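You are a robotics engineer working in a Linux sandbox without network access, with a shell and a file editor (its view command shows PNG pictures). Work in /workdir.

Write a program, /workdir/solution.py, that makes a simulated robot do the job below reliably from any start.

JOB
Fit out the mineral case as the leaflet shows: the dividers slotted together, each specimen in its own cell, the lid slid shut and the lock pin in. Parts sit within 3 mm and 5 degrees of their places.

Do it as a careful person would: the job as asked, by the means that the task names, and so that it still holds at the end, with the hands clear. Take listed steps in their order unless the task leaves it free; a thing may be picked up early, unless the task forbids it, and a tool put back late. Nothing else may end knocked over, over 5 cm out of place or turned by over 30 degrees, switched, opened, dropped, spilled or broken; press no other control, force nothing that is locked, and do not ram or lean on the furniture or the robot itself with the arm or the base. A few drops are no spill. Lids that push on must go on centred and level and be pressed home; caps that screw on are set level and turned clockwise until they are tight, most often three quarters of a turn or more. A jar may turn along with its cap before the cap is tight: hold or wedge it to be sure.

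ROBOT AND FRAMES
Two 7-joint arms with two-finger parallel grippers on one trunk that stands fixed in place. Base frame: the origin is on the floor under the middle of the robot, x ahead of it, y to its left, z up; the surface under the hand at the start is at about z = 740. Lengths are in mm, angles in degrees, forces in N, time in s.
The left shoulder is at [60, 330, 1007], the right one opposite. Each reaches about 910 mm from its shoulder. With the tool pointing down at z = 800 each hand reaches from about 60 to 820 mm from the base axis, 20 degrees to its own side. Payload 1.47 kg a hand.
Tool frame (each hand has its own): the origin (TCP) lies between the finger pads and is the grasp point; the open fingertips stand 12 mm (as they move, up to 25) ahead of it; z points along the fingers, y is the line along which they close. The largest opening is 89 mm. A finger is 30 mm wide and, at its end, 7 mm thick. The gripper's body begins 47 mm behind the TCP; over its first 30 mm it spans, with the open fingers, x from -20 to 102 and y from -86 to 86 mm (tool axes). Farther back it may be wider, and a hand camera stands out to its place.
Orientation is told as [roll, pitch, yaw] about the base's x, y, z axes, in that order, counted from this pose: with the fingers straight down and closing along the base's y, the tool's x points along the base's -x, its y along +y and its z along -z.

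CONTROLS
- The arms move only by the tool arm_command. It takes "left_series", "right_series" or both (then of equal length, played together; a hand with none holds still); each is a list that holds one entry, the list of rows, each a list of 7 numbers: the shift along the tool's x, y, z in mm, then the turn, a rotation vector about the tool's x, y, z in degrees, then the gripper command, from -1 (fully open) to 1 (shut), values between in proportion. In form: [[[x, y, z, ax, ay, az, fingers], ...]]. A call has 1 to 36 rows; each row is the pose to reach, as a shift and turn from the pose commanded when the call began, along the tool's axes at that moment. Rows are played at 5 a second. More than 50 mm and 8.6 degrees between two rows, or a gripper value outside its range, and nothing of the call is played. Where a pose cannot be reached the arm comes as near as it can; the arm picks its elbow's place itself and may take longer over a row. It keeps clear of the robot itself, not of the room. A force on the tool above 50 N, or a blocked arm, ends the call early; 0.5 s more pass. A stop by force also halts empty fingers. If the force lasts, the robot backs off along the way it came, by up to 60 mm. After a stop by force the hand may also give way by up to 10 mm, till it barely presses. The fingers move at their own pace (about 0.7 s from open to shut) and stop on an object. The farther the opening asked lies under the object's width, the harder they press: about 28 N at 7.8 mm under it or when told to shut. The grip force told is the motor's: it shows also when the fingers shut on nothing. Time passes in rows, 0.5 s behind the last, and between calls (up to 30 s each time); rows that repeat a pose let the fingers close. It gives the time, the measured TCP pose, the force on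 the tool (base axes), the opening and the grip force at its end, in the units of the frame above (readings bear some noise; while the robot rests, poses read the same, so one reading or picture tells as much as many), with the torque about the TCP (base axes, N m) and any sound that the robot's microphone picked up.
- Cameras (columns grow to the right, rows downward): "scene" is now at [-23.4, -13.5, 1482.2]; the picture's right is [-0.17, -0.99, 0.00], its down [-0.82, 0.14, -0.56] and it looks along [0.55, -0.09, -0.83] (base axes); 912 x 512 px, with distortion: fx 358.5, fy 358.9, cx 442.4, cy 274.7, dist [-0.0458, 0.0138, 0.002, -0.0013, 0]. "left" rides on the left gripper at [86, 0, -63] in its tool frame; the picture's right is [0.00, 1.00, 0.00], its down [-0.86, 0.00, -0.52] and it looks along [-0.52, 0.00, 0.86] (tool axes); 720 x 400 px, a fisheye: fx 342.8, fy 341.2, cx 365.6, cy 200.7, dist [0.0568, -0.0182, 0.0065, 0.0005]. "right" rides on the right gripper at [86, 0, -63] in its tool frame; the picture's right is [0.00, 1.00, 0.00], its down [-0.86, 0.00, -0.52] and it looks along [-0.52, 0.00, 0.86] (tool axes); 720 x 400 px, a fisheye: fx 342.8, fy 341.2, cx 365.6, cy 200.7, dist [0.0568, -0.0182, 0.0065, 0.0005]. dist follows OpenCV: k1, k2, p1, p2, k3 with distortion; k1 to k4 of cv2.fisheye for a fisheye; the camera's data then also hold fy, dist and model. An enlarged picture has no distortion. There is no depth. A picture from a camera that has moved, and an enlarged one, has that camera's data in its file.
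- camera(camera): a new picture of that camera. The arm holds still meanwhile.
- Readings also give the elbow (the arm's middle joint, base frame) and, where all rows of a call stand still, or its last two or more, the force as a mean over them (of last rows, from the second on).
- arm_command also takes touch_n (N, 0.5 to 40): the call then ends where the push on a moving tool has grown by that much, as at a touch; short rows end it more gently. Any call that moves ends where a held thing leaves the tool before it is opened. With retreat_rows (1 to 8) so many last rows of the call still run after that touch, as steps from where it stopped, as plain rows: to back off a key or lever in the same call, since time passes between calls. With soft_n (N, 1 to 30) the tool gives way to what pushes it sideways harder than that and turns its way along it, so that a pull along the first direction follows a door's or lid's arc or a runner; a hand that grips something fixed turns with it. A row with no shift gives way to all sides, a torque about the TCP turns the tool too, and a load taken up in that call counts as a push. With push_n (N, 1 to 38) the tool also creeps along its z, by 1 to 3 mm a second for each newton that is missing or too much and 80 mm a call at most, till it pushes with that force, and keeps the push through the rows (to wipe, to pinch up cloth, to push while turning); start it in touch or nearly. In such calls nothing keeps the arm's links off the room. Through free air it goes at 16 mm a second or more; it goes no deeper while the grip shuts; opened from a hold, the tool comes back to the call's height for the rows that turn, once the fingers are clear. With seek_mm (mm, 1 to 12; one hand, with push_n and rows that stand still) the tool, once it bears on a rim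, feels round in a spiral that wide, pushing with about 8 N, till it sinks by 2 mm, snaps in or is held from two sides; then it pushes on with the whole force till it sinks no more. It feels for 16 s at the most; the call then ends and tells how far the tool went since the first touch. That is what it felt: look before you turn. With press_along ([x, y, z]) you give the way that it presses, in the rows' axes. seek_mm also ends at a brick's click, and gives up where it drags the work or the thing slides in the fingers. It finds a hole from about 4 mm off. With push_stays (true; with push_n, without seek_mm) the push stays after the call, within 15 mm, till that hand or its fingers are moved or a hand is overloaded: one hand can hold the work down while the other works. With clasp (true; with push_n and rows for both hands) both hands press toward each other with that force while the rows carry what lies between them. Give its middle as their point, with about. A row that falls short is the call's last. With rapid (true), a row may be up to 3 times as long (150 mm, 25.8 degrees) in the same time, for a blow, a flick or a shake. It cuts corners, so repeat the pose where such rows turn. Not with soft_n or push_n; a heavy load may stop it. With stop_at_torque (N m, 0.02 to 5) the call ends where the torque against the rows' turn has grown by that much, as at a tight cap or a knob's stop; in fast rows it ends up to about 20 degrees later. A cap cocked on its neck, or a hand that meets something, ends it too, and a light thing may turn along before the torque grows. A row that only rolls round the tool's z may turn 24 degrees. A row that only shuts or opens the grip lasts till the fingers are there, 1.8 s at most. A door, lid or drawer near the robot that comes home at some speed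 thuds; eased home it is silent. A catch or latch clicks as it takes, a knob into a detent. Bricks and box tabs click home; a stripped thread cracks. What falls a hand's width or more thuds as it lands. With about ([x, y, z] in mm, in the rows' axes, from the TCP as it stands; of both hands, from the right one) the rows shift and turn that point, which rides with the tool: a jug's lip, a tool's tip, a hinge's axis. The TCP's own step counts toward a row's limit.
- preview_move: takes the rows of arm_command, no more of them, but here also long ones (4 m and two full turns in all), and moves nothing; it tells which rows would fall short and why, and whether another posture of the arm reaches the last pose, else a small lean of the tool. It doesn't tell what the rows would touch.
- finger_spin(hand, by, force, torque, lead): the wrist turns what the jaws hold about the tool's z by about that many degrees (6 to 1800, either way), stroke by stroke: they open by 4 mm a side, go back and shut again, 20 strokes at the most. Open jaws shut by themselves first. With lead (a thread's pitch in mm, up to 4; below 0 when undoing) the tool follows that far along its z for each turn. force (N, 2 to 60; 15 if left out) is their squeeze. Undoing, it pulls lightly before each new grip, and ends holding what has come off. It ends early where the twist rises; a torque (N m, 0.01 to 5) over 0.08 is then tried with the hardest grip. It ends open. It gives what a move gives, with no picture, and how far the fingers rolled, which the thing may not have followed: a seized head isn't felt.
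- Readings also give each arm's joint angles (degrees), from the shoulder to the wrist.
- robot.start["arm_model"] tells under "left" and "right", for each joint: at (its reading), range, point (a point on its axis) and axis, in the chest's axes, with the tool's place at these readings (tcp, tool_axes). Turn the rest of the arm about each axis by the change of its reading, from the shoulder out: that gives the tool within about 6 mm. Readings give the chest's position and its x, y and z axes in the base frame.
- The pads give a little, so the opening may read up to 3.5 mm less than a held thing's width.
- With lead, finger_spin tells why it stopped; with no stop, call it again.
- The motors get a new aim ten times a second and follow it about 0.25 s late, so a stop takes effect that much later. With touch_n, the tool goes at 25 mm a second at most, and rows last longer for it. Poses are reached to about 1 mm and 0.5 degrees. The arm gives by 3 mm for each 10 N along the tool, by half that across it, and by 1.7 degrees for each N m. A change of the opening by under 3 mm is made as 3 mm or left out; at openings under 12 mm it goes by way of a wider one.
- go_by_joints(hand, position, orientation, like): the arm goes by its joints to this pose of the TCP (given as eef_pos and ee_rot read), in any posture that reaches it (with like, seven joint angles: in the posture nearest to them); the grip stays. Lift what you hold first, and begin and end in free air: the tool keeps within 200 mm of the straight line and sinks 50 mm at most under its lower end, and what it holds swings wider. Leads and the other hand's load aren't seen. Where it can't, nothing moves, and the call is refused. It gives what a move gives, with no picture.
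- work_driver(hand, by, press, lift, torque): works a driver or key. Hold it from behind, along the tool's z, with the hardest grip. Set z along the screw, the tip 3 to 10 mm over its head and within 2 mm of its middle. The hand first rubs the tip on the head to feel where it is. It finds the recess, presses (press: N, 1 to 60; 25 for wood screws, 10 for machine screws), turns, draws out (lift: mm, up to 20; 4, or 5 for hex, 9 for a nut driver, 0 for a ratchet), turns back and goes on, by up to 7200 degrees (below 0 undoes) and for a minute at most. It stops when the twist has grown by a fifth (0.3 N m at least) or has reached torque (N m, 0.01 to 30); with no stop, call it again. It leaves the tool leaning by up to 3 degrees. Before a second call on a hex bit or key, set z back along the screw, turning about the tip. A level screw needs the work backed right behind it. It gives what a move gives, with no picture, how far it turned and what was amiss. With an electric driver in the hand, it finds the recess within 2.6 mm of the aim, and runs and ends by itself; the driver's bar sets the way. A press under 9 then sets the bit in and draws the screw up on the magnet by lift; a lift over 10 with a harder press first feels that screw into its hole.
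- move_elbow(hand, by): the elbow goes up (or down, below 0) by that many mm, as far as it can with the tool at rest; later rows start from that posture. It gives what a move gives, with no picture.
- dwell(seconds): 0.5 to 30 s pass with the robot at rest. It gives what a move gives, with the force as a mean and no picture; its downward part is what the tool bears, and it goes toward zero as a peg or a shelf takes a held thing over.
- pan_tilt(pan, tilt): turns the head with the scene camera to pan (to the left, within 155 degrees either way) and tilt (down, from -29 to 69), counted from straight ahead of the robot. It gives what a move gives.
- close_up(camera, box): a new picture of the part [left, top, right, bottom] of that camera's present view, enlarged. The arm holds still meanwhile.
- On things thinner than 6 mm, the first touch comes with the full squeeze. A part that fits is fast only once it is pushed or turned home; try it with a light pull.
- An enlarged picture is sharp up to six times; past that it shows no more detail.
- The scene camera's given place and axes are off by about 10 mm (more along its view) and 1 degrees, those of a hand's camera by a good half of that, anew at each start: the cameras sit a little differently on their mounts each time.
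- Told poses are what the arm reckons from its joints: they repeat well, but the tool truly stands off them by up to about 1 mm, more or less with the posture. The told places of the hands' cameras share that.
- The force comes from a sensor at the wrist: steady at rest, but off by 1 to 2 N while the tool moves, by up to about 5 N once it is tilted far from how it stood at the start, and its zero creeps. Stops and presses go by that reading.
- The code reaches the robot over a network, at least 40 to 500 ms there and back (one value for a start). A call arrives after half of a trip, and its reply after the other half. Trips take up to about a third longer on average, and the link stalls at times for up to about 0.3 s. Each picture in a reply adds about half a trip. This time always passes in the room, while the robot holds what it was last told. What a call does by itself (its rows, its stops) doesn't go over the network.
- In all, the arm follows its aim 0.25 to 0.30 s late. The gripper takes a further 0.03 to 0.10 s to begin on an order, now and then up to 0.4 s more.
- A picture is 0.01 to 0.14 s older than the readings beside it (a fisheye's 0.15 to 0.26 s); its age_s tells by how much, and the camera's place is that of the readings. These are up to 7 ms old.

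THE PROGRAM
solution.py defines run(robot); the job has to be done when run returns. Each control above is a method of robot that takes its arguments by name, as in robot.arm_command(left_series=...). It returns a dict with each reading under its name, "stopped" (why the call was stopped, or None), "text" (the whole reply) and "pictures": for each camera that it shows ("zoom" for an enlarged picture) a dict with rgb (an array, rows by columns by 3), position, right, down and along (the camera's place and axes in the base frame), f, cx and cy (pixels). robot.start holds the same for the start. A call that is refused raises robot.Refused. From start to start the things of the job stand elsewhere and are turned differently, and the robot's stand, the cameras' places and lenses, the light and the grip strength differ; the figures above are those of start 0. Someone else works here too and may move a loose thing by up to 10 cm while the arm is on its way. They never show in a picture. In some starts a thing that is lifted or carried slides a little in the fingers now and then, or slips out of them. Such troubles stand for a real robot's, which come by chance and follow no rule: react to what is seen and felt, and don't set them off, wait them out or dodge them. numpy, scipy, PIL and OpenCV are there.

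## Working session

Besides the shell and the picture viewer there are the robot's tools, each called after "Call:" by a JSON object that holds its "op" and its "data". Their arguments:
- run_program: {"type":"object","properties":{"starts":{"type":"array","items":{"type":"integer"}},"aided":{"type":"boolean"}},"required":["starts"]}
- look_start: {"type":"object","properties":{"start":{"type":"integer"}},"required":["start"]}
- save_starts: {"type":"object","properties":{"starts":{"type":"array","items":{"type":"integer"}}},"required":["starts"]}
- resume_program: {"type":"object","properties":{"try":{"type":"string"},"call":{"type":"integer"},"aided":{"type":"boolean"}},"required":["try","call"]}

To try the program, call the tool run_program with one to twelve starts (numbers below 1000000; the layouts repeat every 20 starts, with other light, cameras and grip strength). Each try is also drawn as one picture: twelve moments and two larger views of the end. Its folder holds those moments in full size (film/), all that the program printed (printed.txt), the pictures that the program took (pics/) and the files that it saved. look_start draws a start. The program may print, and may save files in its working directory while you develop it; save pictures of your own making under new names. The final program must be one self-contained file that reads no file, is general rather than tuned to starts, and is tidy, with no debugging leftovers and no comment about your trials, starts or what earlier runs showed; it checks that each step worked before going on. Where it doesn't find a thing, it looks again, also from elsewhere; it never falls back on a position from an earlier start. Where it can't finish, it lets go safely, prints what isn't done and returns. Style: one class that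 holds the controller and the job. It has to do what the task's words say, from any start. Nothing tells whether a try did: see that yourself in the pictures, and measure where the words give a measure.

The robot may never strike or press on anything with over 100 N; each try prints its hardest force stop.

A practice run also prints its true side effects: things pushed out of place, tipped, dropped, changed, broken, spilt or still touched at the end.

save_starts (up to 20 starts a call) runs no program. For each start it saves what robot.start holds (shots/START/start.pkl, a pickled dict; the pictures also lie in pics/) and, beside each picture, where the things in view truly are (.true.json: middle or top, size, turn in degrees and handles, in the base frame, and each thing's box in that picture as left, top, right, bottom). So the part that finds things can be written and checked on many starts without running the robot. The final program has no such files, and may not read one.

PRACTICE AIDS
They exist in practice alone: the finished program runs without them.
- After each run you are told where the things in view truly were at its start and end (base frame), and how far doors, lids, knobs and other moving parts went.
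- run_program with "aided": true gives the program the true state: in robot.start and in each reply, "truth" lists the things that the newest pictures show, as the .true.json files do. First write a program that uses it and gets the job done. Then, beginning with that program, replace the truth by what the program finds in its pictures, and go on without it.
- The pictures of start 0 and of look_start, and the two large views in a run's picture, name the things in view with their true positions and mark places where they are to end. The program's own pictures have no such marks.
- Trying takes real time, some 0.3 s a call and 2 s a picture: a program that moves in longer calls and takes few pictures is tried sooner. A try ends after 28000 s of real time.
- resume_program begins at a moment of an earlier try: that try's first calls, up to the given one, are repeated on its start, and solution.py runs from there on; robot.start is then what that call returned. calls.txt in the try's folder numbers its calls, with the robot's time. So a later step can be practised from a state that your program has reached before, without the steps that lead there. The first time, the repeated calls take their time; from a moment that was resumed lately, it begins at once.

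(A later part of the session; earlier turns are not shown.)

```bash
cd /workdir && cat src/60_table.py
```

```text
    # ---------------------------------------------------------------- the map of the table

    def map_table(self):
        """Marks all that is not bare felt, and measures the distances to the cards that stand behind."""
        points = self.lattice(np.eye(4), MAP_X, MAP_Y, TABLE)
        rgb = cv2.GaussianBlur(self.sample(self.look("scene"), points)[0], (0, 0), 0.8) + 10.0
        middle = (abs(points[..., 0] - 540.0) < 110.0) & (abs(points[..., 1]) < 350.0)
        tone = np.log(rgb / np.median(rgb[middle], 0))
        hue = tone - tone.mean(-1, keepdims=True)
        other = ndimage.binary_opening((norm(hue, axis=-1) > 0.13) | (tone.mean(-1) > 0.5), np.ones((2, 2)))
        patches, _ = ndimage.label(ndimage.binary_opening(~other, np.ones((3, 3))))
        self.occupied = ~np.isin(patches, patches[middle & (patches > 0)])
        if self.loose.get("lid"):
            self.occupied |= self.area(self.loose["lid"][0], 130.0, 94.0)
        pale = ndimage.binary_fill_holes((tone[..., 2] > 0.6) & (points[..., 0] > 560.0) | (points[..., 0] > 990.0))
        self.to_cards = 5.0 * ndimage.distance_transform_edt(~ndimage.binary_opening(pale, np.ones((15, 15))))

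    def area(self, pose, half_x, half_y):
        """The map's cells within a rectangle about this pose."""
        local = self.lattice(inv(pose), MAP_X, MAP_Y)
        return (abs(local[..., 0]) < half_x) & (abs(local[..., 1]) < half_y)

    @staticmethod
    def map_at(layer, points):
        rows, columns = (np.clip(np.round((points[..., k] - axis[0]) / 5.0).astype(int), 0, len(axis) - 1)
                         for k, axis in ((1, MAP_Y), (0, MAP_X)))
        return layer[rows, columns]

    def clear_of_cards(self, points, margin):
        """The cards lean back, so a point may lie the farther behind their feet the higher it is."""
        return self.map_at(self.to_cards, points - np.outer(points[:, 2] - TABLE, (CARD_SLOPE, 0, 0))).min() > margin

    def specimen_areas(self):
        return {name: self.area(poses[0], 33.0, 33.0) for name, poses in self.loose.items() if name in CELLS and poses}

    def free_spots(self, near, room, taken=False):
        """Spots of bare felt with that much room round them; the near and roomy ones come first."""
        blocked = np.any([self.occupied | taken | self.area(self.case, 130.0, 100.0), *self.specimen_areas().values()], 0)
        clearance = 5.0 * ndimage.distance_transform_edt(np.pad(~blocked, 1))[1:-1:3, 1:-1:3]
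        points = self.lattice(np.eye(4), MAP_X, MAP_Y, TABLE)[::3, ::3][clearance > room]
        cost = norm(points[:, :2] - near[:2], axis=1) - 4.0 * np.minimum(clearance[clearance > room], room + 25.0)
        return points[np.argsort(cost)]

    # ---------------------------------------------------------------- finding the parts

    def table_views(self):
        self.park()
        return [self.look("scene", corners((x - 190, x + 190), (y - 270, y + 270), TABLE))
                for x in (380, 680) for y in (320, -90, -500)]

    def survey(self):
        """Finds the case and all loose parts with the scene camera."""
        views = self.table_views()
        fit = self.find(self.case_model(), views, self.case, 130.0, np.arange(-30, 31, 2), 2.0)
        if norm(step_of(inv(self.case) @ fit.pose)) > 4.0:
            self.case = fit.pose
        left = [kind for number, (kind, _) in enumerate(DIVIDER_SEATS) if number not in self.seated]
        whole = flat(540.0, -100.0, TABLE, 0.0), (330.0, 680.0)
        self.loose = {name: self.spot(name, views, *whole) for name in {*left, "pin", "lid"}}
        self.map_table()
        self.loose.update(self.spot_specimens([name for name in CELLS if name not in self.filled], views, *whole))

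    def beside_case(self, pose, margin):
        x, y, _ = abs(apply(inv(self.case), pose[:3, 3]))
        return x > 122.5 + margin or y > 92.0 + margin

    def spot(self, name, views, frame, span):
        """Places where a part seems to lie, the likeliest first."""
        if name in CELLS:
            return self.spot_specimens([name], views, frame, span).get(name, [])
        model = self.models[name]
        if name == "lid":
            found = self.search(model, views, frame, span, np.arange(0, 360, 2), 2.5, 8, 60.0)
            least = 0.65 if self.lid_on else 0.5
            poses = [it.pose for it in found if self.beside_case(it.pose, 40.0) and it.match > least][:2]
            if name in self.slips and not self.lid_on:
                slip = self.slips[name]
                poses.append(self.leaning_lid(views, shift(*slip.point) @ rot("z", yaw_of(slip.loose[name][0]) + slip.turn), 220.0).pose)
            return poses
        frame = frame @ shift(0, 0, 7.0)
        if name == "pin":
            turns = np.arange(0, 360, 10)
            found = [it for it in self.search(model, views, frame, span, turns, 1.5, 12, 40.0) if self.beside_case(it.pose, 0.0)]
            if name in self.slips:
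                found += self.search(model, views, self.case @ shift(0, 0, LEDGE + 11.0), (110.0, 85.0), turns, 1.5, 3, 40.0)
            return [it.pose for it in sorted(found, key=lambda it: -it.match) if it.match > 0.35][:5]
        found = self.search(model, views, frame, span, np.arange(0, 180, 1.5), 1.5, 8, 20.0)
        return [it.pose for it in found if self.beside_case(it.pose, 10.0) and it.match > 0.45][:4]

    def spot_specimens(self, names, views, frame, span):
        """Finds specimens by their square bases and shares these names out among them by their colours."""
        model = self.models["base"]
        known = [poses[0] for name, poses in self.loose.items() if name in CELLS and name not in names and poses]
        found = [it for it in self.search(model, views, frame, span, np.arange(0, 90, 6), 1.5, 24, 55.0)
                 if it.match > 0.6 and self.beside_case(it.pose, 15.0) and self.map_at(self.to_cards, it.pose[:3, 3])
                 and all(norm((it.pose - other)[:2, 3]) > 20.0 for other in known)]
        if not (found and names):
            return {}
        poses = [self.track(model, it.pose, views).pose for it in found]
        unlike = np.array([self.unlikeness(self.colour(views, pose), names) for pose in poses])
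        cost = np.minimum(unlike, 6.0) + 0.05 * unlike - [[it.match] for it in found]
        return {names[column]: [self.label_to_front(views, poses[row], 1.55)]
                for row, column in zip(*linear_sum_assignment(cost))}

    def colour(self, views, pose):
        """A specimen's colour against that of its own base, which cancels the light's."""
        def values(points):
            return np.concatenate([rgb[shown] for rgb, shown in (self.sample(view, points) for view in views)] + [np.ones((1, 3))])

        across = np.linspace(-7.0, 7.0, 8)
        mineral = values(np.vstack([self.lattice(pose, across, across, z) for z in (10, 14, 18)]))
        base = values(np.vstack([self.lattice(pose @ rot("z", turn), np.linspace(-20, 20, 15), [20.0], BASE_TOP)
                                 for turn in (0, 90, 180, 270)]))
        return np.log((np.median(mineral, 0) + 10.0) / (np.percentile(base, 65, axis=0) + 10.0))

    @staticmethod
    def unlikeness(colour, names):
        off = np.array([colour - COLOURS[name] for name in names])
        return np.hypot(norm(off - off.mean(1, keepdims=True), axis=1) / 0.12, off.mean(1) / 0.3)

    def label_to_front(self, views, pose, threshold):
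        """Turns a specimen's pose so that the side with the print is its front. If no side
        shows print above the threshold, the label lies behind the mineral."""
        sides, prints = [pose @ rot("z", turn) for turn in (0, 90, 180, 270)], []
        strip = self.lattice(np.eye(4), np.arange(-14.0, 14.1, 0.5), np.arange(-21.0, -16.9, 0.5), BASE_TOP)
        for side in sides:
            contrasts, seen = [], 0.0
            for view in views:
                tone, shown = self.sample(view, apply(side, strip), view.tone.mean(-1))
                shown &= ~self.hidden(strip.reshape(-1, 3), apply(inv(side), self.eye(view)[:3, 3]),
                                      [(-14, 14, -13, 15, BASE_TOP, 28)]).reshape(shown.shape)
                seen = max(seen, shown.mean())
                if shown.mean() > 0.4:
                    change = 100.0 * abs(tone[:, 2:] - tone[:, :-2]) / tone[:, 1:-1]
                    contrasts.append(np.percentile(change[shown[:, 1:-1]], 65))
            prints.append(max(contrasts, default=threshold - 0.3 * seen))
        return sides[int(np.argmax(prints))]

    @staticmethod
    def printed(name):
        """A name as ink, much as its label bears it."""
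        letters = []
        for letter in name.upper():
            glyph = cv2.putText(np.zeros((60, 60), np.uint8), letter, (5, 45), cv2.FONT_HERSHEY_TRIPLEX, 1.5, 255, 2)
            left, _, width, _ = cv2.boundingRect(glyph)
            letters.append(cv2.resize(glyph[:, left - 1:left + width + 1], (LETTER_WIDTHS.get(letter, 30), 60)))
        return np.hstack(letters) / np.float32(255.0)

    @staticmethod
    def word_shape(ink):
        """A word's pattern of ink, whatever its size, as a unit vector."""
        left, top, width, height = cv2.boundingRect((ink > 0.55).astype(np.uint8))
        ink = ink[top:top + max(height, 1), left:left + max(width, 1)]
        ink = cv2.GaussianBlur(cv2.resize(ink, (128, 16), interpolation=cv2.INTER_AREA), (0, 0), 1.5, sigmaY=1.0)
        ink = (ink - ink.mean(1, keepdims=True)).ravel()
        return ink / (norm(ink) + 1e-6)

    def read_label(self, view, pose):
        """The name on a specimen's label, or None if it cannot be read, and its pose with the label in front."""
        strip = self.lattice(np.eye(4), np.arange(-18.4, 18.4, 0.2), np.arange(-16.6, -21.5, -0.2), BASE_TOP + 0.5)
        best = 0.55, None, self.label_to_front([view], pose, 6.0)
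        for side in (pose @ rot("z", turn) for turn in (0, 90, 180, 270)):
            grey = self.sample(view, apply(side, strip))[0].mean(-1) + 1.0
            ink = 1.0 - grey / cv2.morphologyEx(grey, cv2.MORPH_CLOSE, np.ones((1, 25), np.uint8))
            shape = self.word_shape(ink / max(np.percentile(ink, 97), 0.1))
            best = max(best, *((shape @ word, name, side) for name, word in self.words.items()), key=lambda it: it[0])
        return best[1:]

    # ---------------------------------------------------------------- finding a part that has slipped

    def obstacles(self):
        """The case, and the lid and the specimens on the table, each as a pose with boxes."""
        boxes = {"lid": self.models["lid"].boxes,
                 **dict.fromkeys(CELLS, [(-25, 25, -25, 25, 0, BASE_TOP), (-15, 15, -15, 15, 0, 30)])}
        return [(self.case, self.case_model().boxes + [(-120, 120, -90, 90, 0, FLOOR + 1.0)])] + [
            (poses[0], boxes[name]) for name, poses in self.loose.items() if name in boxes and poses]

    def still_racked(self):
        """The rack's slots that have not been emptied, each as a pose with the box of the longest divider left."""
        slots = [self.rack[-1][0] @ shift(0, y, 0) for y in range(-120, 121, 30)]
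        return [(slot, self.models[kind].boxes) for kind, _ in DIVIDER_SEATS[len(self.seated) + 1:][:1] for slot in slots
                if self.map_at(self.occupied, slot[:3, 3]) and all(norm((slot - pose)[:2, 3]) > 10.0 for pose, _ in self.rack)]

    def covered(self, points, things):
        """Which points lie in or under one of these things."""
        return np.any([self.hidden(apply(inv(at), points), apply(inv(at), (0, 0, 1e6)), boxes, -0.5)
                       for at, boxes in things], 0)

    def hindrance(self, pose, gap, things):
        """How many points of the hand, at this pose and opening, have something in their way down:
        one of the things, the rack's rails, or what the fingers have met before."""
        things = things + self.rack + self.bumps
        tip, half = self.fingertip(gap), gap / 2.0
        side = np.vstack([corners(np.arange(-15, 16, 5), half + np.array(out), tip - up)
                          for out, up in (((0, 3, 6), 0), ((9, 12), 8), ((0, 12), 25), ((25,), 48), ((45,), 58))])
        points = apply(pose, np.vstack([side, side * (1, -1, 1), corners(np.arange(-20, 106, 25), (-30, 0, 30), -47)]))
        return (self.covered(points, things) | (points[:, 2] < TABLE - 1.0)).sum()

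    def views_round(self, slip):
        """Close-ups from four sides of where a part slipped, with the obstacles screened off."""
        views, circle = [], [apply(flat(*slip.point, turn), (160, 0, 0)) for turn in range(0, 360, 30)]
        for turn in (135, 45, -45, -135):
            if (pose := self.viewpoint(slip.hand, slip.point, 190.0, turn, back=50.0)) is not None:
                self.go(slip.hand, pose, FULL_GAP)
                views.append(self.look(slip.hand, circle, 0.0))
                views[-1].screens += self.obstacles()
        return views

    def strays(self, model, views, shade, point):
        """The fits of a plate that may be the part that slipped near this point, the best first."""
        if len(views) < 2:
            return []
        shades = [shade(view.tone) - np.median(shade(view.tone)) for view in views]
        tints = [np.clip(2.0 * image / np.percentile(image, 99.0), 0.0, 1.0) for image in shades]
        seated = [(self.case @ seat, [(-DIVIDER_LENGTH[kind] / 2.0, DIVIDER_LENGTH[kind] / 2.0, -5, 5, 0, DIVIDER_HEIGHT)])
                  for kind, seat in DIVIDER_SEATS[:len(self.seated)]]
        fits = self.polish(model, views, tints, self.roam(model, views, tints, point), self.obstacles() + seated)
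        return [fit for fit in fits if fit.score > 0.55 and self.clear_of_cards(apply(fit.pose, model.points), 5.0)]

    def sunk(self, views, cell):
        """The pose of a specimen that has dropped to the green floor of this cell, or None."""
        model = self.models["base"]
        fit = self.track(model, self.case @ cell, views, (3, 3, 3, 10, 10, 3), 2.0)
        ring = apply(fit.pose, model.points[None] * (0.85, 0.85, 0.0) + (0, 0, BASE_TOP))
        rgb = np.vstack([rgb[shown] for rgb, shown in (self.sample(view, ring) for view in views)])
        pale = (rgb[:, 0] > 0.85 * rgb[:, 1]).sum() > 0.8 * len(rgb)
        low = tilt_of(fit.pose) < 5.0 and fit.pose[2, 3] < TABLE + FLOOR + 3.0
        return self.label_to_front(views, fit.pose, 6.0) if pale and low and fit.score > 0.7 and fit.seen > 60 else None

    def leaning_lid(self, views, pose, span):
        """The best fit near this pose of a lid that may have come down on something."""
        whole_case = (self.case, [(-124, 124, -94, 94, 0, RIM - 1.0)])
        views = [SimpleNamespace(**{**vars(view), "screens": view.screens + [whole_case]}) for view in views]
        rests = [shift(0, 0, z) for z in (0.0, 13.0, RIM)] + [
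            shift(0, 0, 1.8 * tilt) @ rot("z", way) @ rot("x", tilt) @ rot("z", -way)
            for tilt in (4, 9, 15, 21) for way in range(0, 360, 45)]
        for reach, turns in ((span, np.arange(-40, 41, 2)), (25.0, np.arange(-4, 5, 2))):
            level = flat(*pose[:2, 3], TABLE, yaw_of(pose))
            fit = max((self.find(self.models["lid"], views, level @ rest, reach, turns, 2.5, 2, (10, 10, 10, 5, 5, 5))
                       for rest in rests), key=lambda fit: fit.score - 50.0 / (fit.seen + 1))
            pose = fit.pose
        return fit

    def mineral_side(self, views, plate):
        """A specimen's pose, with its x uphill, from that of its base. The base's underside is plain."""
        plate = plate @ rot("x", 180.0 * (plate[2, 2] < 0.0))
        view = max(views, key=lambda view: apply(inv(plate), self.eye(view)[:3, 3])[2])
        tone, shown = self.sample(view, self.lattice(plate, *[np.arange(-19.0, 20.0)] * 2, 2.0), view.tone.mean(-1))
        plain = shown.mean() > 0.3 and np.percentile(abs(tone[shown] / np.median(tone[shown]) - 1.0), 85) < 0.08
        pose = plate @ rot("x", 180.0 * plain) @ shift(0, 0, -4)
        return max((pose @ rot("z", turn) for turn in (0, 90, 180, 270)), key=lambda pose: pose[2, 0])

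    # ---------------------------------------------------------------- going to a part

    def candidates(self, name):
        """Where to look for a part: where it was seen, where a new survey sees it, and where
        the hands' cameras see it from above."""
        yield from list(self.loose.get(name, []))
        self.survey()
        yield from list(self.loose.get(name, []))
        likely = ([self.slips[name].point[:2]] if name in self.slips else []) + [self.case[:2, 3] + (150.0, 0.0)]
        for x, y in likely + [(x, y) for y in (-550, -200, 100, 380) for x in (420, 640)]:
            for hand in SHOULDER if y < 0 else reversed(SHOULDER):
                if (pose := self.viewpoint(hand, (x, y, TABLE), 220.0)) is not None:
                    self.go(hand, pose, FULL_GAP)
                    yield from self.spot(name, [self.look(hand)], flat(x - 30.0, y, TABLE, 0.0), (170.0, 260.0))[:1]
                    break

    def inspect(self, hand, name, pose):
        """A part's exact pose from a close-up, or None if it is not about there. If a specimen's label
        bears another name, the two have been mistaken for each other, and the other's place is returned."""
        model = self.models["base" if name in CELLS else name]
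        view = self.look(hand, np.vstack([apply(shift(*offset) @ pose, model.points)
                                          for offset in corners((-15, 15), (-15, 15))]))
        if name in DIVIDER_LENGTH:
            fit = self.find(model, [view], pose, (25.0, 14.0), np.arange(-3, 3.1, 1), 1.0, spread=FLAT_ON_TABLE)
        elif name == "lid":
            fit = self.find(model, [view], pose, 25.0, np.arange(-4, 4.1, 1), 1.5, spread=FLAT_ON_TABLE)
            if fit.score < 0.8 and name in self.slips:
                fit = max(fit, self.leaning_lid([view], pose, 40.0), key=lambda fit: fit.score)
        else:
            fit = self.find(model, [view], pose, 22.0, np.arange(-20, 21, 4), 1.0,
                            spread=ON_TABLE if name == "pin" else FLAT_ON_TABLE)
        if fit.score < (0.8 if name == "long" else 0.7):
            if name == "pin" and name in self.slips:
                self.topple_pin(hand, view, pose)
            return None
        read, pose = self.read_label(view, fit.pose) if name in CELLS else (None, fit.pose)
        if read in (None, name):
            return pose
        self.loose[name], self.loose[read] = self.loose.get(read, []), [pose]
        return next((other for other in self.loose[name] if norm((other - pose)[:2, 3]) > 20.0), None)

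    def approach(self, name, plan, opening, distance):
        """Brings a hand over a part. plan names the hand and the grip for a pose of the part."""
        self.sought = name
        for pose in self.candidates(name):
            for _ in range(4):
                if (choice := plan(pose)) is None:
                    break
                hand, grip = choice
                self.go(hand, pose @ grip @ shift(0, 0, -distance), opening)
                expected, pose = pose, self.inspect(hand, name, pose)
                if pose is None:
                    break
                if norm(step_of(inv(expected) @ pose)) < 15.0:
                    others = [other for other in self.loose.get(name, []) if norm((other - pose)[:2, 3]) > 20.0]
                    self.loose[name] = [pose] + others
                    if name in CELLS:
                        self.slips.pop(name, None)
                    return hand, grip, pose
        raise RuntimeError("it is nowhere to be seen within reach")
```

```bash
cd /workdir && cat src/70_case.py
```

```text
    # ---------------------------------------------------------------- the case

    def prepare(self):
        """Finds the case, calibrates all three cameras on it and surveys the table."""
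        for hand in reversed(SHOULDER):
            self.go_by_joints(hand, *PARKED[hand])
        self.active = None
        self.robot.pan_tilt(pan=-6.0, tilt=54.0)
        self.lens["scene"] = self.robot.camera(camera="scene")["pictures"]["scene"]
        model = self.case_model()
        found = self.search(model, self.table_views(), flat(520.0, -100.0, TABLE, 0.0), (300.0, 500.0),
                            np.arange(0, 180, 2), 2.5, 3, 120.0)
        for pose in (candidate.pose @ rot("z", turn) for candidate in found for turn in (180, 0, 180, 0)):
            self.case = pose
            if self.calibrate("right"):
                break
        else:
            raise RuntimeError("the case is nowhere to be seen")
        self.require(self.calibrate("left") or self.calibrate("left"), "the left camera does not see the case")
        self.park()
        view = self.look("scene", apply(self.case, CASE_OUTLINE), 30.0)
        fit = self.sight_case(view, self.case, 50.0, (-20, -10, 0, 10, 20))
        self.require(fit.score > 0.5, "the scene camera does not see the case")
        self.adjust_camera("scene", model, self.case, [(view, fit)], (0, 0, 0, 0, 0, 0), (10, 10, 15, 1, 1, 1, 0.3))
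        self.survey()

    def sight_case(self, view, pose, span, heights):
        """The case as a camera sees it whose place is not yet known exactly."""
        return max((self.find(self.case_model(), [view], pose @ shift(0, 0, height), span, np.arange(-4, 4.1, 1),
                              1.5, 4, NEARLY_LEVEL) for height in heights), key=lambda fit: fit.score)

    def lacks_hole(self, view, case):
        """The case's ends are much alike, but only one has the lock's dark hole."""
        rgb, shown = self.sample(view, self.lattice(case, HOLE_X + np.array([-1.5, 0.0, 1.5]), [-6.5, 0.0, 6.5], LEDGE))
        before, middle, after = rgb.sum(-1) + 10.0
        return shown.all() and (middle > 0.72 * np.minimum(before, after)).all()

    def calibrate(self, hand):
        """Looks at the case from five sides and corrects the hand's camera so that they agree."""
        self.use(hand)
        model, case, sightings = self.case_model(), self.case, []
        for distance, turn, side in ((200, 0, -60), (200, 0, 60), (160, 80, 0), (160, -80, 0), (130, 0, 0)):
            if (pose := self.viewpoint(hand, case[:3, 3], distance, turn, side)) is None:
                continue
            if not self.travel(hand, pose, CRUISE, FULL_GAP) and norm((self.aim[hand] - pose)[:3, 3]) > 40.0:
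                continue
            view = self.look(hand, apply(case, 1.2 * CASE_OUTLINE + (0, 0, RIM)))
            if sightings:
                fit = self.sight_case(view, case, 30.0, (-1.5, 1.5))
            else:
                rough = self.search(model, [view], case, 110.0, np.arange(-4, 4.1, 2), 2.5)[0].pose
                fit = self.sight_case(view, rough, 25.0, np.arange(-18.0, 18.1, 4.5))
            if fit.score > 0.6 and not self.lacks_hole(view, fit.pose):
                case = flat(*fit.pose[:3, 3], yaw_of(fit.pose))
                sightings.append((view, fit))
            elif not sightings:
                return False
        if len(sightings) < 4:
            return False
        self.case = flat(*case[:2, 3], TABLE, yaw_of(case))
        for _ in range(2):
            self.case = self.adjust_camera(hand, model, self.case, sightings, (30, 30, 0, 0, 0, 5), (6, 6, 6, 1, 1, 1, 1))
            sightings = [(view, self.track(model, self.case, [view], (1, 1, 1, 0.3, 0.3, 0.3), 1.5)) for view, _ in sightings]
        if all(fit.score > 0.6 and norm(step_of(inv(self.case) @ fit.pose)) < 2.5 for _, fit in sightings):
            return True
        self.correction[hand] = np.zeros(7)
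        return False

    def refit_case(self, view):
        """Follows a small shift of the case. Tells whether the view shows it there."""
        model = self.case_model(True)
        fit = max((self.track(model, self.case @ shift(*start), [view], FLAT_ON_TABLE, 2.5)
                   for start in corners((0, -3.5, 3.5), (0, -3.5, 3.5))),
                  key=lambda fit: fit.score - 0.005 * norm((fit.pose - self.case)[:2, 3]))
        if fit.score > 0.5:
            self.case = flat(*fit.pose[:2, 3], TABLE, yaw_of(fit.pose))
        return fit.score > 0.5

    def locate_case(self, hand):
        """Looks from high up for a case that has been shifted."""
        pose = self.viewpoint(hand, self.case[:3, 3], 210.0)
        self.require(pose is not None, "the case is out of sight")
        self.go(hand, pose)
        fit = self.find(self.case_model(), [self.look(hand)], self.case, 120.0, np.arange(-30, 31, 2), 2.0)
        self.require(fit.score > 0.5, "the case is not where it was")
        self.case = fit.pose

    def bring_case(self, suitable):
        """Slides the case over the felt, if need be, till it stands where suitable(case, spare) holds."""
        for _ in range(8):
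            if suitable(self.case, 0.0):
                return
            self.survey()
            path = self.plan_slide(suitable)
            swept = np.any([self.area(pose, 135.0, 105.0) for pose in path[2:]], 0)
            in_the_way = [name for name, area in self.specimen_areas().items()
                          if (area & swept & ~self.area(self.case, 140.0, 110.0)).any()]
            for name in in_the_way:
                self.relay(name, *self.approach(name, lambda pose: self.choose(SPECIMEN_GRIPS, [pose]), 46.0, 65.0), swept)
            self.slide_case(path)
        raise RuntimeError("the case could not be brought within reach")

    def plan_slide(self, suitable):
        """The cheapest path to a suitable pose, in steps of 10 mm and 6 degrees. It keeps to bare
        felt, but at a price it crosses specimens, which can be moved, and the strip that the case hides."""
        own = self.area(self.case, 140.0, 110.0)
        eye = np.array(self.lens["scene"]["position"])
        shadow = shift(*(self.case[:2, 3] - eye[:2]) * RIM / (eye[2] - TABLE - RIM), 0.0) @ self.case
        doubtful = np.any([self.area(shadow, 148.0, 115.0) & (self.to_cards > 50.0), *self.specimen_areas().values()], 0)
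        fixed = self.occupied & ~own & ~ndimage.binary_dilation(doubtful, iterations=2)
        turns, steps = np.arange(-180.0, 181.0, 6.0), np.arange(-300.0, 301.0, 10.0)
        places = self.lattice(shift(*self.case[:3, 3]), steps, steps)
        reach = np.arange(-170.0, 171.0, 5.0)
        cost = []
        for turn in turns:
            local = self.lattice(rot("z", -yaw_of(self.case) - turn), reach, reach)
            footprint = ((abs(local[..., 0]) < 132.0) & (abs(local[..., 1]) < 101.0)).astype(np.float32)
            blocked, hindered = (self.map_at(cv2.filter2D(layer.astype(np.float32), -1, footprint), places) > 0.5
                                 for layer in (fixed, doubtful & ~own))
            cost.append(1.0 + 10.0 * hindered + 1e4 * blocked)
        cost = np.array(cost)
        index = np.arange(cost.size).reshape(cost.shape)
        first, second = (np.concatenate([np.delete(index, end, axis).ravel() for axis in range(3)]) for end in (-1, 0))
        graph = csr_matrix((cost.flat[first] + cost.flat[second], (first, second)), (cost.size, cost.size))
        distance, before = csgraph.dijkstra(graph, False, cost.size // 2, True, limit=5e3)

        def state(node):
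            turn, row, column = np.unravel_index(node, cost.shape)
            return np.r_[places[row, column], yaw_of(self.case) + turns[turn]]

        goals = index[::2, ::2, ::2][np.isfinite(distance).reshape(cost.shape)[::2, ::2, ::2]]
        nodes = [next((node for node in goals[np.argsort(distance[goals])] if suitable(flat(*state(node)), 15.0)), None)]
        self.require(nodes[0] is not None, "there is no room to slide the case to")
        while before[nodes[0]] >= 0:
            nodes.insert(0, before[nodes[0]])
        states = np.pad([state(node) for node in nodes], ((1, 1), (0, 0)), "edge")
        return [flat(*smooth) for smooth in ndimage.uniform_filter1d(states, 3, 0, mode="nearest")]

    def slide_case(self, path):
        """Pinches a wall and takes the case along the path for as long as that grip can follow."""
        def steps(option):
            hand, grip = option
            return next((k for k, pose in enumerate(path) if not self.usable(hand, pose @ grip, 3.0)), len(path))

        hand, grip = max(((hand, grip) for hand in SHOULDER for grip in WALL_GRIPS), key=steps)
        path = path[:steps((hand, grip))]
        self.require(len(path) > 2, "no wall of the case is within reach")
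        self.go(hand, self.case @ grip @ shift(0, 0, -70), 25.0)
        view = self.look(hand)
        fit = self.find(self.case_model(), [view], self.case, 10.0, (-2, -1, 0, 1, 2), 1.0)
        self.require(fit.score > 0.5, "the case is not where it was")
        self.grasp(hand, fit.pose @ grip, (4.0, 13.0), 25.0)
        self.load = None
        arrived = self.move(hand, *(pose @ grip for pose in path), stride=7.0, turn=3.0)
        self.case = self.aim[hand] @ inv(grip)
        self.case = flat(*self.case[:2, 3], TABLE, yaw_of(self.case))
        self.release(hand, 25.0)
        self.locate_case(hand)
        self.require(arrived, "the case stuck on its way")

    def fillable(self, case, spare):
        """Whether the right hand reaches all cells."""
        return all(self.choose(SQUARE_GRIPS, [case @ cell], ["right"], spare) for cell in CELLS.values())

    def lid_way(self, case):
        return [case @ shift(x, 0.0, LEDGE) for x in (240.0, 120.0, 0.0)]

    def closable(self, case, spare):
        """Whether a hand can take the lid from where it lies and slide it in, and the pin can follow."""
        outline = apply(case, corners((122.5, 240.0, 365.0), (-86, 86), LEDGE))
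        front = MAP_X[np.argmin(self.occupied.all(0))]
        return (outline[:, 0].min() > front - 60.0 + spare and self.clear_of_cards(outline, 20.0 + spare)
                and any(self.can_lean(hand, case @ PIN_SEAT, spare) for hand in SHOULDER)
                and any(self.choose([grip], self.loose["lid"][:1], [hand])
                        and self.choose([grip], self.lid_way(case), [hand], spare)
                        for grip in LID_GRIPS for hand in SHOULDER))

    def align(self, hand, seat, held, height, measure):
        """Carries the load to that height over its seat in the case and finds both again.
        measure(view, pose) tells the load's true pose. Returns its pose in the tool's frame."""
        for _ in range(3):
            self.carry(hand, shift(0, 0, height) @ self.case @ seat @ inv(held))
            view = self.look(hand, apply(self.aim[hand], [(92, 0, 11), (-50, 0, 11), (20, 80, 40), (20, -80, 40)]), 0.0)
            if self.refit_case(view):
                return inv(view.tool) @ measure(view, view.tool @ held)
            self.locate_case(hand)
        raise RuntimeError("the case is not to be seen under the hand")
```

```bash
cd /workdir && W=200 ./lg 041_start67 "slide_lid" 110
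```

```text
   ===== slide_lid () after call 403 real 881
#404 t764.7  right=20 -> [644.6, -724.0, 922.0] [0.2, 0.0, -175.5] F[0.0, -0.4, 0.3]  gap 35.7  EX ['right hand out of reach, approached as far as the arm can: row 20 (row 20: the arm is stretched; sh
#405 t766.4  right=1 -> [642.4, -725.8, 921.1] [0.2, 0.0, -176.0] F[-0.1, -0.1, 0.2]  gap 35.7  EX ['right hand out of reach, approached as far as the arm can: row 1 (row 1: the arm is stretched; shor
#406 t770.7  right=11 -> [400.9, -329.6, 998.6] [0.1, 0.1, 179.9] F[0.1, -0.3, 0.5]  gap 35.7  
#407 t774.6  right=11 -> [641.7, -727.1, 922.3] [-0.1, 0.2, -178.0] F[0.2, -0.3, 0.3]  gap 35.7  EX ['right hand out of reach, approached as far as the arm can: row 11 (row 11: the arm is stretched; s
#408 t776.3  right=1 -> [640.7, -728.3, 920.5] [-0.1, 0.2, -178.0] F[0.2, -0.2, 0.4]  gap 35.7  EX ['right hand out of reach, approached as far as the arm can: row 1 (row 1: the arm is stretched; shor
   TROUBLE the right hand did not get there
#409 t777.6  right=3 -> [641.0, -728.0, 920.7] [-0.1, 0.2, -178.0] F[0.1, -0.3, 0.4]  gap 35.7  
#410 t778.9  right=5 -> [640.6, -727.1, 929.1] [0.1, 0.4, -178.0] F[0.9, -0.5, 0.0]  gap 35.7  EX ['right hand out of reach, approached as far as the arm can: row 2 (row 2: the arm is stretched; short
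#411 t782.9  right=11 -> [400.8, -329.8, 1000.9] [0.0, -0.1, 179.9] F[0.0, -0.3, 0.4]  gap 35.7  
#412 t785.3 go_by_joints hand=right position=[250.0, -560.0, 1050.0] -> [250.3, -560.0, 1050.5] [0.0, 0.2, -179.9] F[0.0, -0.4, 0.4]  gap 35.7  
#413 close_up scene
#414 close_up scene
#415 close_up scene
#416 close_up scene
#417 close_up scene
#418 close_up scene
   find survey (544.9 -260.0 740.0 | yaw -27.98 tilt 0.0) moved [-0.1 -0.3  0.   0.   0.   0.1] score 0.87/2007
#419 camera scene
   SURVEY (545.1 -259.8 740.0 | yaw -28.11 tilt 0.0) {'pin': [[327.0, -318.0]], 'lid': [[640.0, -618.0]]}
#420 camera scene
#421 t795.0 go_by_joints hand=right position=[400.0, -330.0, 1000.0] -> [399.5, -330.5, 1000.0] [0.2, -0.1, -179.9] F[0.0, -0.4, 0.3]  gap 35.7  
#422 t798.5  right=11 -> [641.6, -731.4, 918.1] [0.0, 0.4, -177.7] F[0.2, -0.1, -0.2]  gap 35.7  
#424 close_up right
   find inspect (640.4 -616.7 739.8 | yaw -88.06 tilt 0.0) moved [-0.8  0.4 -0.2  0.   0.  -0.1] score 0.83/351
#425 t803.8  right=11 -> [546.6, -262.5, 951.2] [0.0, -0.3, -171.6] F[0.1, -0.2, 0.4]  gap 35.7  
#427 camera right
   find locate_case (545.8 -259.3 740.0 | yaw -28.05 tilt 0.0) moved [0.3 0.7 0.  0.  0.  0.1] score 0.78/501
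#428 t808.0  right=4 -> [400.2, -329.2, 1000.1] [0.0, 0.2, 179.9] F[0.1, -0.1, 0.2]  gap 35.7  
#429 t809.6 go_by_joints hand=right position=[250.0, -560.0, 1050.0] -> [250.3, -560.3, 1050.0] [-0.1, 0.1, 179.9] F[0.1, -0.2, 0.5]  gap 35.7  
#430 close_up scene
#431 close_up scene
#432 close_up scene
#433 close_up scene
#434 close_up scene
#435 close_up scene
   find survey (544.9 -260.0 740.0 | yaw -27.97 tilt 0.0) moved [-0.4 -1.   0.   0.   0.   0.1] score 0.87/2006
#436 camera scene
   SURVEY (545.8 -259.3 740.0 | yaw -28.05 tilt 0.0) {'pin': [[327.0, -318.0]], 'lid': [[640.0, -618.0]]}
#437 camera scene
#438 t822.1 go_by_joints hand=right position=[400.0, -330.0, 1000.0] -> [399.3, -330.7, 999.7] [0.1, -0.2, 179.8] F[0.1, -0.3, 0.5]  gap 35.7  
#439 t824.4  right=8 -> [442.4, -203.2, 876.9] [0.2, -0.1, -117.9] F[0.3, 0.2, 0.6]  gap 25.5  
#441 camera right
   find slide_case (545.1 -260.1 740.0 | yaw -28.00 tilt 0.0) moved [-0.2 -1.   0.   0.   0.   0.1] score 0.82/608
#442 t831.2  right=18 touch_n=5.0 -> [442.9, -204.0, 806.1] [0.2, 0.0, -118.1] F[0.3, -0.1, 0.3]  gap 25.5  
   feel grasp left 0.0
#443 t832.8  right=3 -> [441.9, -203.5, 805.9] [-0.1, 0.0, -117.9] F[-2.2, 0.5, 1.4] T[-0.11, 0.28, -0.01] gap 8.8  
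#444 t838.9  right=27 -> [455.9, -132.6, 806.1] [-0.2, 0.0, -153.0] F[-0.4, -1.8, 1.4] T[0.13, 0.09, 0.67] gap 12.9  
#445 t840.4  right=3 -> [454.8, -132.4, 806.1] [-0.1, 0.1, -154.0] F[0.2, -0.3, 0.3]  gap 25.2  
#446 t842.3  right=6 -> [454.8, -133.0, 867.3] [-0.1, 0.2, -154.0] F[0.3, -0.2, 0.3]  gap 25.2  
#447 t843.8  right=4 -> [506.6, -239.0, 950.4] [-0.3, 0.2, -168.3] F[0.0, -0.1, 0.3]  gap 25.2  
#449 camera right
   find locate_case (521.1 -230.3 740.0 | yaw -55.87 tilt 0.0) moved [-1.3 17.7  0.   0.   0.   8.2] score 0.81/517
#450 t847.1  right=4 -> [399.7, -330.7, 999.7] [-0.1, 0.2, 179.9] F[0.5, -0.3, 0.4]  gap 25.2  
#451 t848.6 go_by_joints hand=right position=[250.0, -560.0, 1050.0] -> [249.4, -560.8, 1050.9] [0.0, 0.0, 179.9] F[0.3, 0.0, 0.2]  gap 25.2  
#452 close_up scene
#453 close_up scene
#454 close_up scene
#455 close_up scene
#456 close_up scene
#457 close_up scene
   find survey (520.7 -231.1 740.0 | yaw -55.86 tilt 0.0) moved [ 0.3 -0.8  0.   0.   0.   0. ] score 0.90/1822
#458 camera scene
   SURVEY (521.1 -230.3 740.0 | yaw -55.87 tilt 0.0) {'pin': [[327.0, -318.0]], 'lid': [[640.0, -618.0]]}
#459 camera scene
#460 t858.8 go_by_joints hand=right position=[400.0, -330.0, 1000.0] -> [400.0, -330.9, 999.7] [0.0, -0.1, -179.9] F[0.3, -0.1, 0.4]  gap 25.2  
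#461 t860.8  right=6 -> [455.4, -131.8, 875.6] [-0.1, -0.1, -145.7] F[0.4, -0.2, 0.6]  gap 25.2  
#463 camera right
   find slide_case (520.7 -230.9 740.0 | yaw -55.90 tilt 0.0) moved [ 0.2 -0.6  0.   0.   0.  -0. ] score 0.77/579
#464 t867.4  right=18 touch_n=5.0 -> [455.5, -133.4, 806.3] [-0.1, 0.1, -145.9] F[0.3, -0.2, 0.4]  gap 25.2  
   feel grasp left 0.0
#465 t869.1  right=3 -> [455.4, -133.0, 806.3] [0.2, -0.2, -145.8] F[-0.2, 1.2, 0.4]  gap 8.8  
#466 t871.6  right=9 -> [456.3, -122.0, 806.6] [0.3, -0.2, -157.0] F[-2.2, -1.2, 0.3] T[0.06, 0.17, 0.6] gap 11.2  
#467 t873.5  right=3 -> [456.6, -121.9, 806.5] [0.2, -0.2, -157.1] F[0.2, -0.2, 0.5]  gap 25.2  
#468 t875.1  right=5 -> [457.1, -121.3, 867.2] [0.4, 0.2, -158.1] F[0.2, -0.2, 0.2]  gap 25.2  
#469 t876.6  right=4 -> [501.4, -230.3, 951.1] [0.0, 0.1, -167.5] F[0.5, -0.1, 0.3]  gap 25.2  
#471 camera right
   find locate_case (509.5 -227.0 740.0 | yaw -63.02 tilt 0.0) moved [0.1 9.  0.  0.  0.  4.9] score 0.82/543
#472 t881.9  right=12 -> [641.6, -728.8, 922.6] [0.2, 0.1, -177.9] F[0.4, 0.0, 0.3]  gap 36.0  EX ['right hand out of reach, approached as far as the arm can: row 12 (row 12: the arm is stretched; sho
#473 t883.4  right=1 -> [642.5, -730.4, 920.1] [0.0, 0.5, -177.9] F[0.3, -0.4, 0.4]  gap 36.0  
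#475 close_up right
   find inspect (640.5 -616.8 739.9 | yaw -88.05 tilt 0.0) moved [-0.7  0.6 -0.1  0.   0.  -0. ] score 0.83/351
#476 t886.0  right=36 touch_n=5.0 -> [642.5, -730.4, 920.1] [0.0, 0.5, -177.9] F[0.3, -0.3, 0.4]  gap 36.0  EX ['right hand out of reach, approached as far as the arm can: row 1 (row 1: the arm is str
   feel grasp left 149.3
#477 t887.3  right=3 -> [642.5, -730.4, 920.1] [0.0, 0.5, -177.9] F[0.2, -0.3, 0.4]  gap 36.0  
#478 t888.5  right=5 -> [640.4, -728.9, 927.9] [0.1, 0.6, -177.9] F[0.4, -0.4, 0.3]  gap 36.0  EX ['right hand out of reach, approached as far as the arm can: row 2 (row 2: the arm is stretched; short
#479 t892.6  right=11 -> [401.3, -329.7, 999.6] [0.0, -0.2, -179.8] F[0.4, -0.2, 0.5]  gap 36.0  
#480 t894.4 go_by_joints hand=right position=[250.0, -560.0, 1050.0] -> [250.3, -560.6, 1050.0] [0.0, 0.2, 179.9] F[0.5, -0.1, 0.3]  gap 36.0  
#481 close_up scene
#482 close_up scene
#483 close_up scene
#484 close_up scene
#485 close_up scene
#486 close_up scene
   find survey (508.8 -227.7 740.0 | yaw -63.06 tilt 0.0) moved [ 0.3 -0.9  0.   0.   0.  -0. ] score 0.91/1851
#487 camera scene
   SURVEY (509.5 -227.0 740.0 | yaw -63.02 tilt 0.0) {'pin': [[327.0, -318.0]], 'lid': [[640.0, -618.0]]}
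#488 camera scene
#489 t903.2 go_by_joints hand=right position=[400.0, -330.0, 1000.0] -> [400.9, -329.7, 999.5] [0.4, 0.0, -179.8] F[0.6, -0.4, 0.5]  gap 36.0  
#490 t906.8  right=11 -> [640.3, -731.5, 916.7] [-0.3, 0.2, -178.3] F[0.6, -0.3, 0.4]  gap 36.0  
#492 close_up right
   find inspect (640.1 -616.7 739.9 | yaw -88.07 tilt 0.0) moved [-0.8  0.1 -0.1  0.   0.  -0.1] score 0.82/351
#493 t911.9  right=12 -> [510.4, -229.6, 951.8] [-0.1, -0.1, -167.0] F[0.4, -0.3, 0.4]  gap 36.0  
#495 camera right
   find locate_case (509.2 -227.1 740.0 | yaw -62.98 tilt 0.0) moved [-0.1 -0.3  0.   0.   0.   0. ] score 0.83/561
#496 t917.3  right=12 -> [641.9, -731.5, 921.7] [0.3, 0.4, -177.9] F[0.5, -0.7, 0.2]  gap 36.0  
#498 close_up right
   find inspect (640.5 -616.9 739.7 | yaw -88.08 tilt 0.0) moved [ 0.2  0.3 -0.2  0.   0.  -0. ] score 0.81/351
#499 t919.8  right=36 touch_n=5.0 -> [642.2, -730.9, 922.5] [0.4, 0.5, -177.9] F[0.2, -0.4, 0.5]  gap 36.0  EX ['right hand out of reach, approached as far as the arm can: row 1 (row 1: the arm is str
   feel grasp left 151.8
```

```bash
cd /workdir && W=180 ./lg 041_start65 "malachite'," 75
```

```text
   ===== place_specimen ('malachite',) after call 151 real 362
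#152 t300.4  left=15 -> [638.2, 323.3, 841.5] [0.0, 0.0, 159.2] F[-0.1, 0.0, -0.1]  gap 45.9  
#154 close_up left
   find inspect (637.0 326.4 740.6 | yaw 159.81 tilt 0.0) moved [0.6 0.  0.6 0.  0.  0.6] score 1.00/130
#155 t306.5  left=16 touch_n=5.0 -> [636.0, 324.8, 777.6] [0.0, -0.1, 159.8] F[-0.1, 0.2, 0.0]  gap 45.9  
   feel grasp left 0.0
#156 t307.9  left=3 -> [636.1, 325.5, 777.8] [0.0, -0.1, 159.7] F[-0.1, 0.1, -0.1]  gap 26.1  
#157 t309.1  left=3 -> [635.6, 325.5, 792.6] [0.0, -0.1, 159.7] F[-0.1, -0.1, -0.6]  gap 26.1  
#159 close_up left
   find pick_specimen (636.9 326.3 755.1 | yaw 160.04 tilt 0.1) moved [-0.8 -1.3 -0.2 -0.  -0.   0.3] score 1.00/80
   track pick_specimen (636.9 326.3 755.1 | yaw 160.04 tilt 0.1) moved [ 0. -0. -0.  0. -0.  4.] score 1.00/80
   track pick_specimen (636.9 326.3 755.1 | yaw 160.04 tilt 0.1) moved [ 0. -0. -0.  0. -0. -4.] score 1.00/80
#160 t315.1  left=20 -> [549.9, -129.3, 836.3] [0.0, 0.0, -90.6] F[0.1, 0.2, -0.2]  gap 25.2  
#162 close_up left
   held moved [-2.9  0.5  2.6  0.   0.   2.3]
#163 t317.6  left=1 -> [548.9, -131.6, 830.8] [0.0, -0.1, -92.4] F[-0.2, 0.4, -0.3]  gap 25.2  
#164 t319.4  left=6 touch_n=4.0 -> [548.9, -131.6, 807.8] [0.1, -0.1, -92.3] F[-0.3, 0.5, 2.6] T[-0.04, -0.04, 0.01] gap 25.2  
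   feel place_specimen left 0.0
#165 t320.6  left=7 touch_n=3.0 -> [549.2, -131.7, 807.8] [0.1, -0.1, -92.3] F[0.0, 0.0, 1.2]  gap 25.2 STOP r3 dF as much as was asked; the commanded pose now lies on the row's li
   feel place_specimen left 11.2
#166 t322.1  left=4 -> [549.2, -131.9, 834.0] [0.3, 0.3, -92.8] F[-0.3, 0.1, -0.4]  gap 25.2  
#168 close_up left
   held moved [ 0.4  0.  -0.6 -0.  -0.  -0.2]
#169 t324.5  left=1 -> [549.9, -131.7, 831.4] [-0.3, -0.2, -92.9] F[0.2, 0.5, -0.1]  gap 25.2  
#170 t326.3  left=6 touch_n=4.0 -> [549.9, -131.4, 807.7] [-0.3, -0.3, -92.9] F[-0.6, 0.2, 1.4]  gap 25.2  
   feel place_specimen left 0.0
#171 t327.5  left=7 touch_n=3.0 -> [550.2, -131.5, 807.7] [-0.2, -0.4, -92.9] F[0.0, 0.4, 1.0]  gap 25.2 STOP r3 dF as much as was asked; the commanded pose now lies on the row's l
   feel place_specimen left 10.5
#172 t328.9  left=4 -> [548.8, -131.7, 834.1] [0.0, 0.3, -92.4] F[-0.1, 0.4, -0.4]  gap 25.2  
#174 close_up left
   held moved [ 0.2 -0.2 -0.3  0.  -0.  -0. ]
#175 t331.3  left=1 -> [550.1, -131.3, 831.5] [0.0, 0.2, -92.4] F[-0.1, 0.1, -0.3]  gap 25.2  
#176 t333.1  left=6 touch_n=4.0 -> [550.1, -131.1, 807.9] [0.0, 0.2, -92.3] F[-0.2, 0.0, 1.1]  gap 25.2  
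   feel place_specimen left 0.0
#177 t334.3  left=7 touch_n=3.0 -> [550.3, -131.3, 807.9] [0.0, 0.2, -92.3] F[-0.1, 0.1, 0.9]  gap 25.2 STOP r3 dF as much as was asked; the commanded pose now lies on the row's li
   feel place_specimen left 10.4
#178 t338.8  left=19 -> [637.2, 324.4, 822.3] [0.1, -0.1, 159.8] F[0.0, 0.0, -0.3]  gap 25.2  
#179 t341.5  left=10 touch_n=4.0 -> [637.2, 324.4, 785.6] [0.1, -0.1, 159.8] F[-0.2, 0.1, -0.6]  gap 25.2  
   feel set_down left 0.0
#180 t342.7  left=4 touch_n=3.0 -> [637.2, 324.5, 781.0] [0.2, -0.1, 159.8] F[0.3, 0.2, -0.3]  gap 25.2 STOP r3 dF as much as was asked; the commanded pose now lies on the row's li
   feel set_down left 5.5
#181 t344.4  left=3 -> [637.2, 324.5, 781.0] [0.1, -0.1, 159.8] F[0.1, 0.1, -0.3]  gap 45.9  
#182 t346.0  left=5 -> [636.8, 324.1, 841.0] [0.1, -0.1, 159.8] F[-0.1, 0.3, -0.4]  gap 45.9  
#183 t348.2  left=8 -> [399.0, 330.3, 999.2] [-0.1, 0.3, 179.8] F[-0.3, 0.1, -0.2]  gap 45.9  
#184 t349.8 go_by_joints hand=left position=[200.0, 640.0, 1050.0] -> [197.8, 640.6, 1050.0] [0.3, -0.1, -119.7] F[0.0, -0.2, -0.2]  gap 45.9  
#185 close_up scene
#186 close_up scene
#187 close_up scene
#188 close_up scene
#189 close_up scene
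#190 close_up scene
   find survey (494.8 -158.5 740.0 | yaw -90.03 tilt 0.0) moved [-0.1 -0.1  0.   0.   0.   0. ] score 0.89/1857
#191 camera scene
   SURVEY (494.9 -158.6 740.0 | yaw -90.07 tilt 0.0) {'lid': [[592.0, -482.0]], 'pin': [[304.0, -570.0]], 'sulphur': [[344.0, 95.0]], 'garnet': [[340.0, -53.0]], 'rhodonite': [[419
#192 camera scene
#193 t361.1 go_by_joints hand=left position=[400.0, 330.0, 1000.0] -> [399.9, 329.7, 999.9] [-0.1, 0.2, 179.9] F[-0.1, 0.3, 0.0]  gap 45.9  
#194 t363.3  left=8 -> [638.5, 326.5, 840.6] [0.3, -0.3, 161.0] F[-0.1, 0.1, -0.1]  gap 45.9  
#196 close_up left
   find inspect (636.2 326.1 740.6 | yaw 160.95 tilt 0.0) moved [2.5 2.6 0.6 0.  0.  0.1] score 0.88/130
#197 t368.5  left=16 touch_n=5.0 -> [634.8, 324.7, 777.4] [-0.3, 0.0, 161.1] F[0.4, -0.3, 0.1]  gap 45.9  
   feel grasp left 0.0
#198 t369.9  left=3 -> [634.9, 324.7, 777.7] [-0.3, 0.1, 160.6] F[0.0, 0.2, -0.3]  gap 26.1  
#199 t371.1  left=3 -> [634.9, 324.4, 792.4] [-0.3, 0.1, 160.5] F[0.1, 0.0, -0.5]  gap 26.1  
#201 close_up left
   find pick_specimen (637.6 325.2 755.4 | yaw 161.21 tilt 0.3) moved [-2.2 -1.3 -0.1 -0.   0.   0.7] score 1.00/83
   track pick_specimen (637.6 325.2 755.4 | yaw 161.21 tilt 0.3) moved [ 0.  0. -0.  0. -0.  4.] score 1.00/83
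   track pick_specimen (637.6 325.2 755.4 | yaw 161.21 tilt 0.3) moved [ 0.  0. -0. -0.  0. -4.] score 1.00/83
#202 t377.1  left=20 -> [552.5, -131.6, 838.2] [0.1, -0.2, -90.6] F[0.2, 0.0, -0.4]  gap 26.1  
#204 close_up left
   held moved [-0.4 -0.1  0.4  0.   0.   0.2]
#205 t379.5  left=1 -> [549.9, -131.0, 832.8] [0.1, -0.2, -90.6] F[-0.2, 0.1, -0.2]  gap 26.1  
#206 t381.3  left=6 touch_n=4.0 -> [550.3, -130.9, 808.4] [0.1, -0.2, -90.6] F[0.2, 0.0, -0.4]  gap 26.1  
   feel place_specimen left 0.0
#207 t383.4  left=7 touch_n=3.0 -> [550.6, -130.5, 798.6] [0.1, -0.2, -90.6] F[0.2, 0.2, -0.2]  gap 26.1  
   feel place_specimen left 0.0
```

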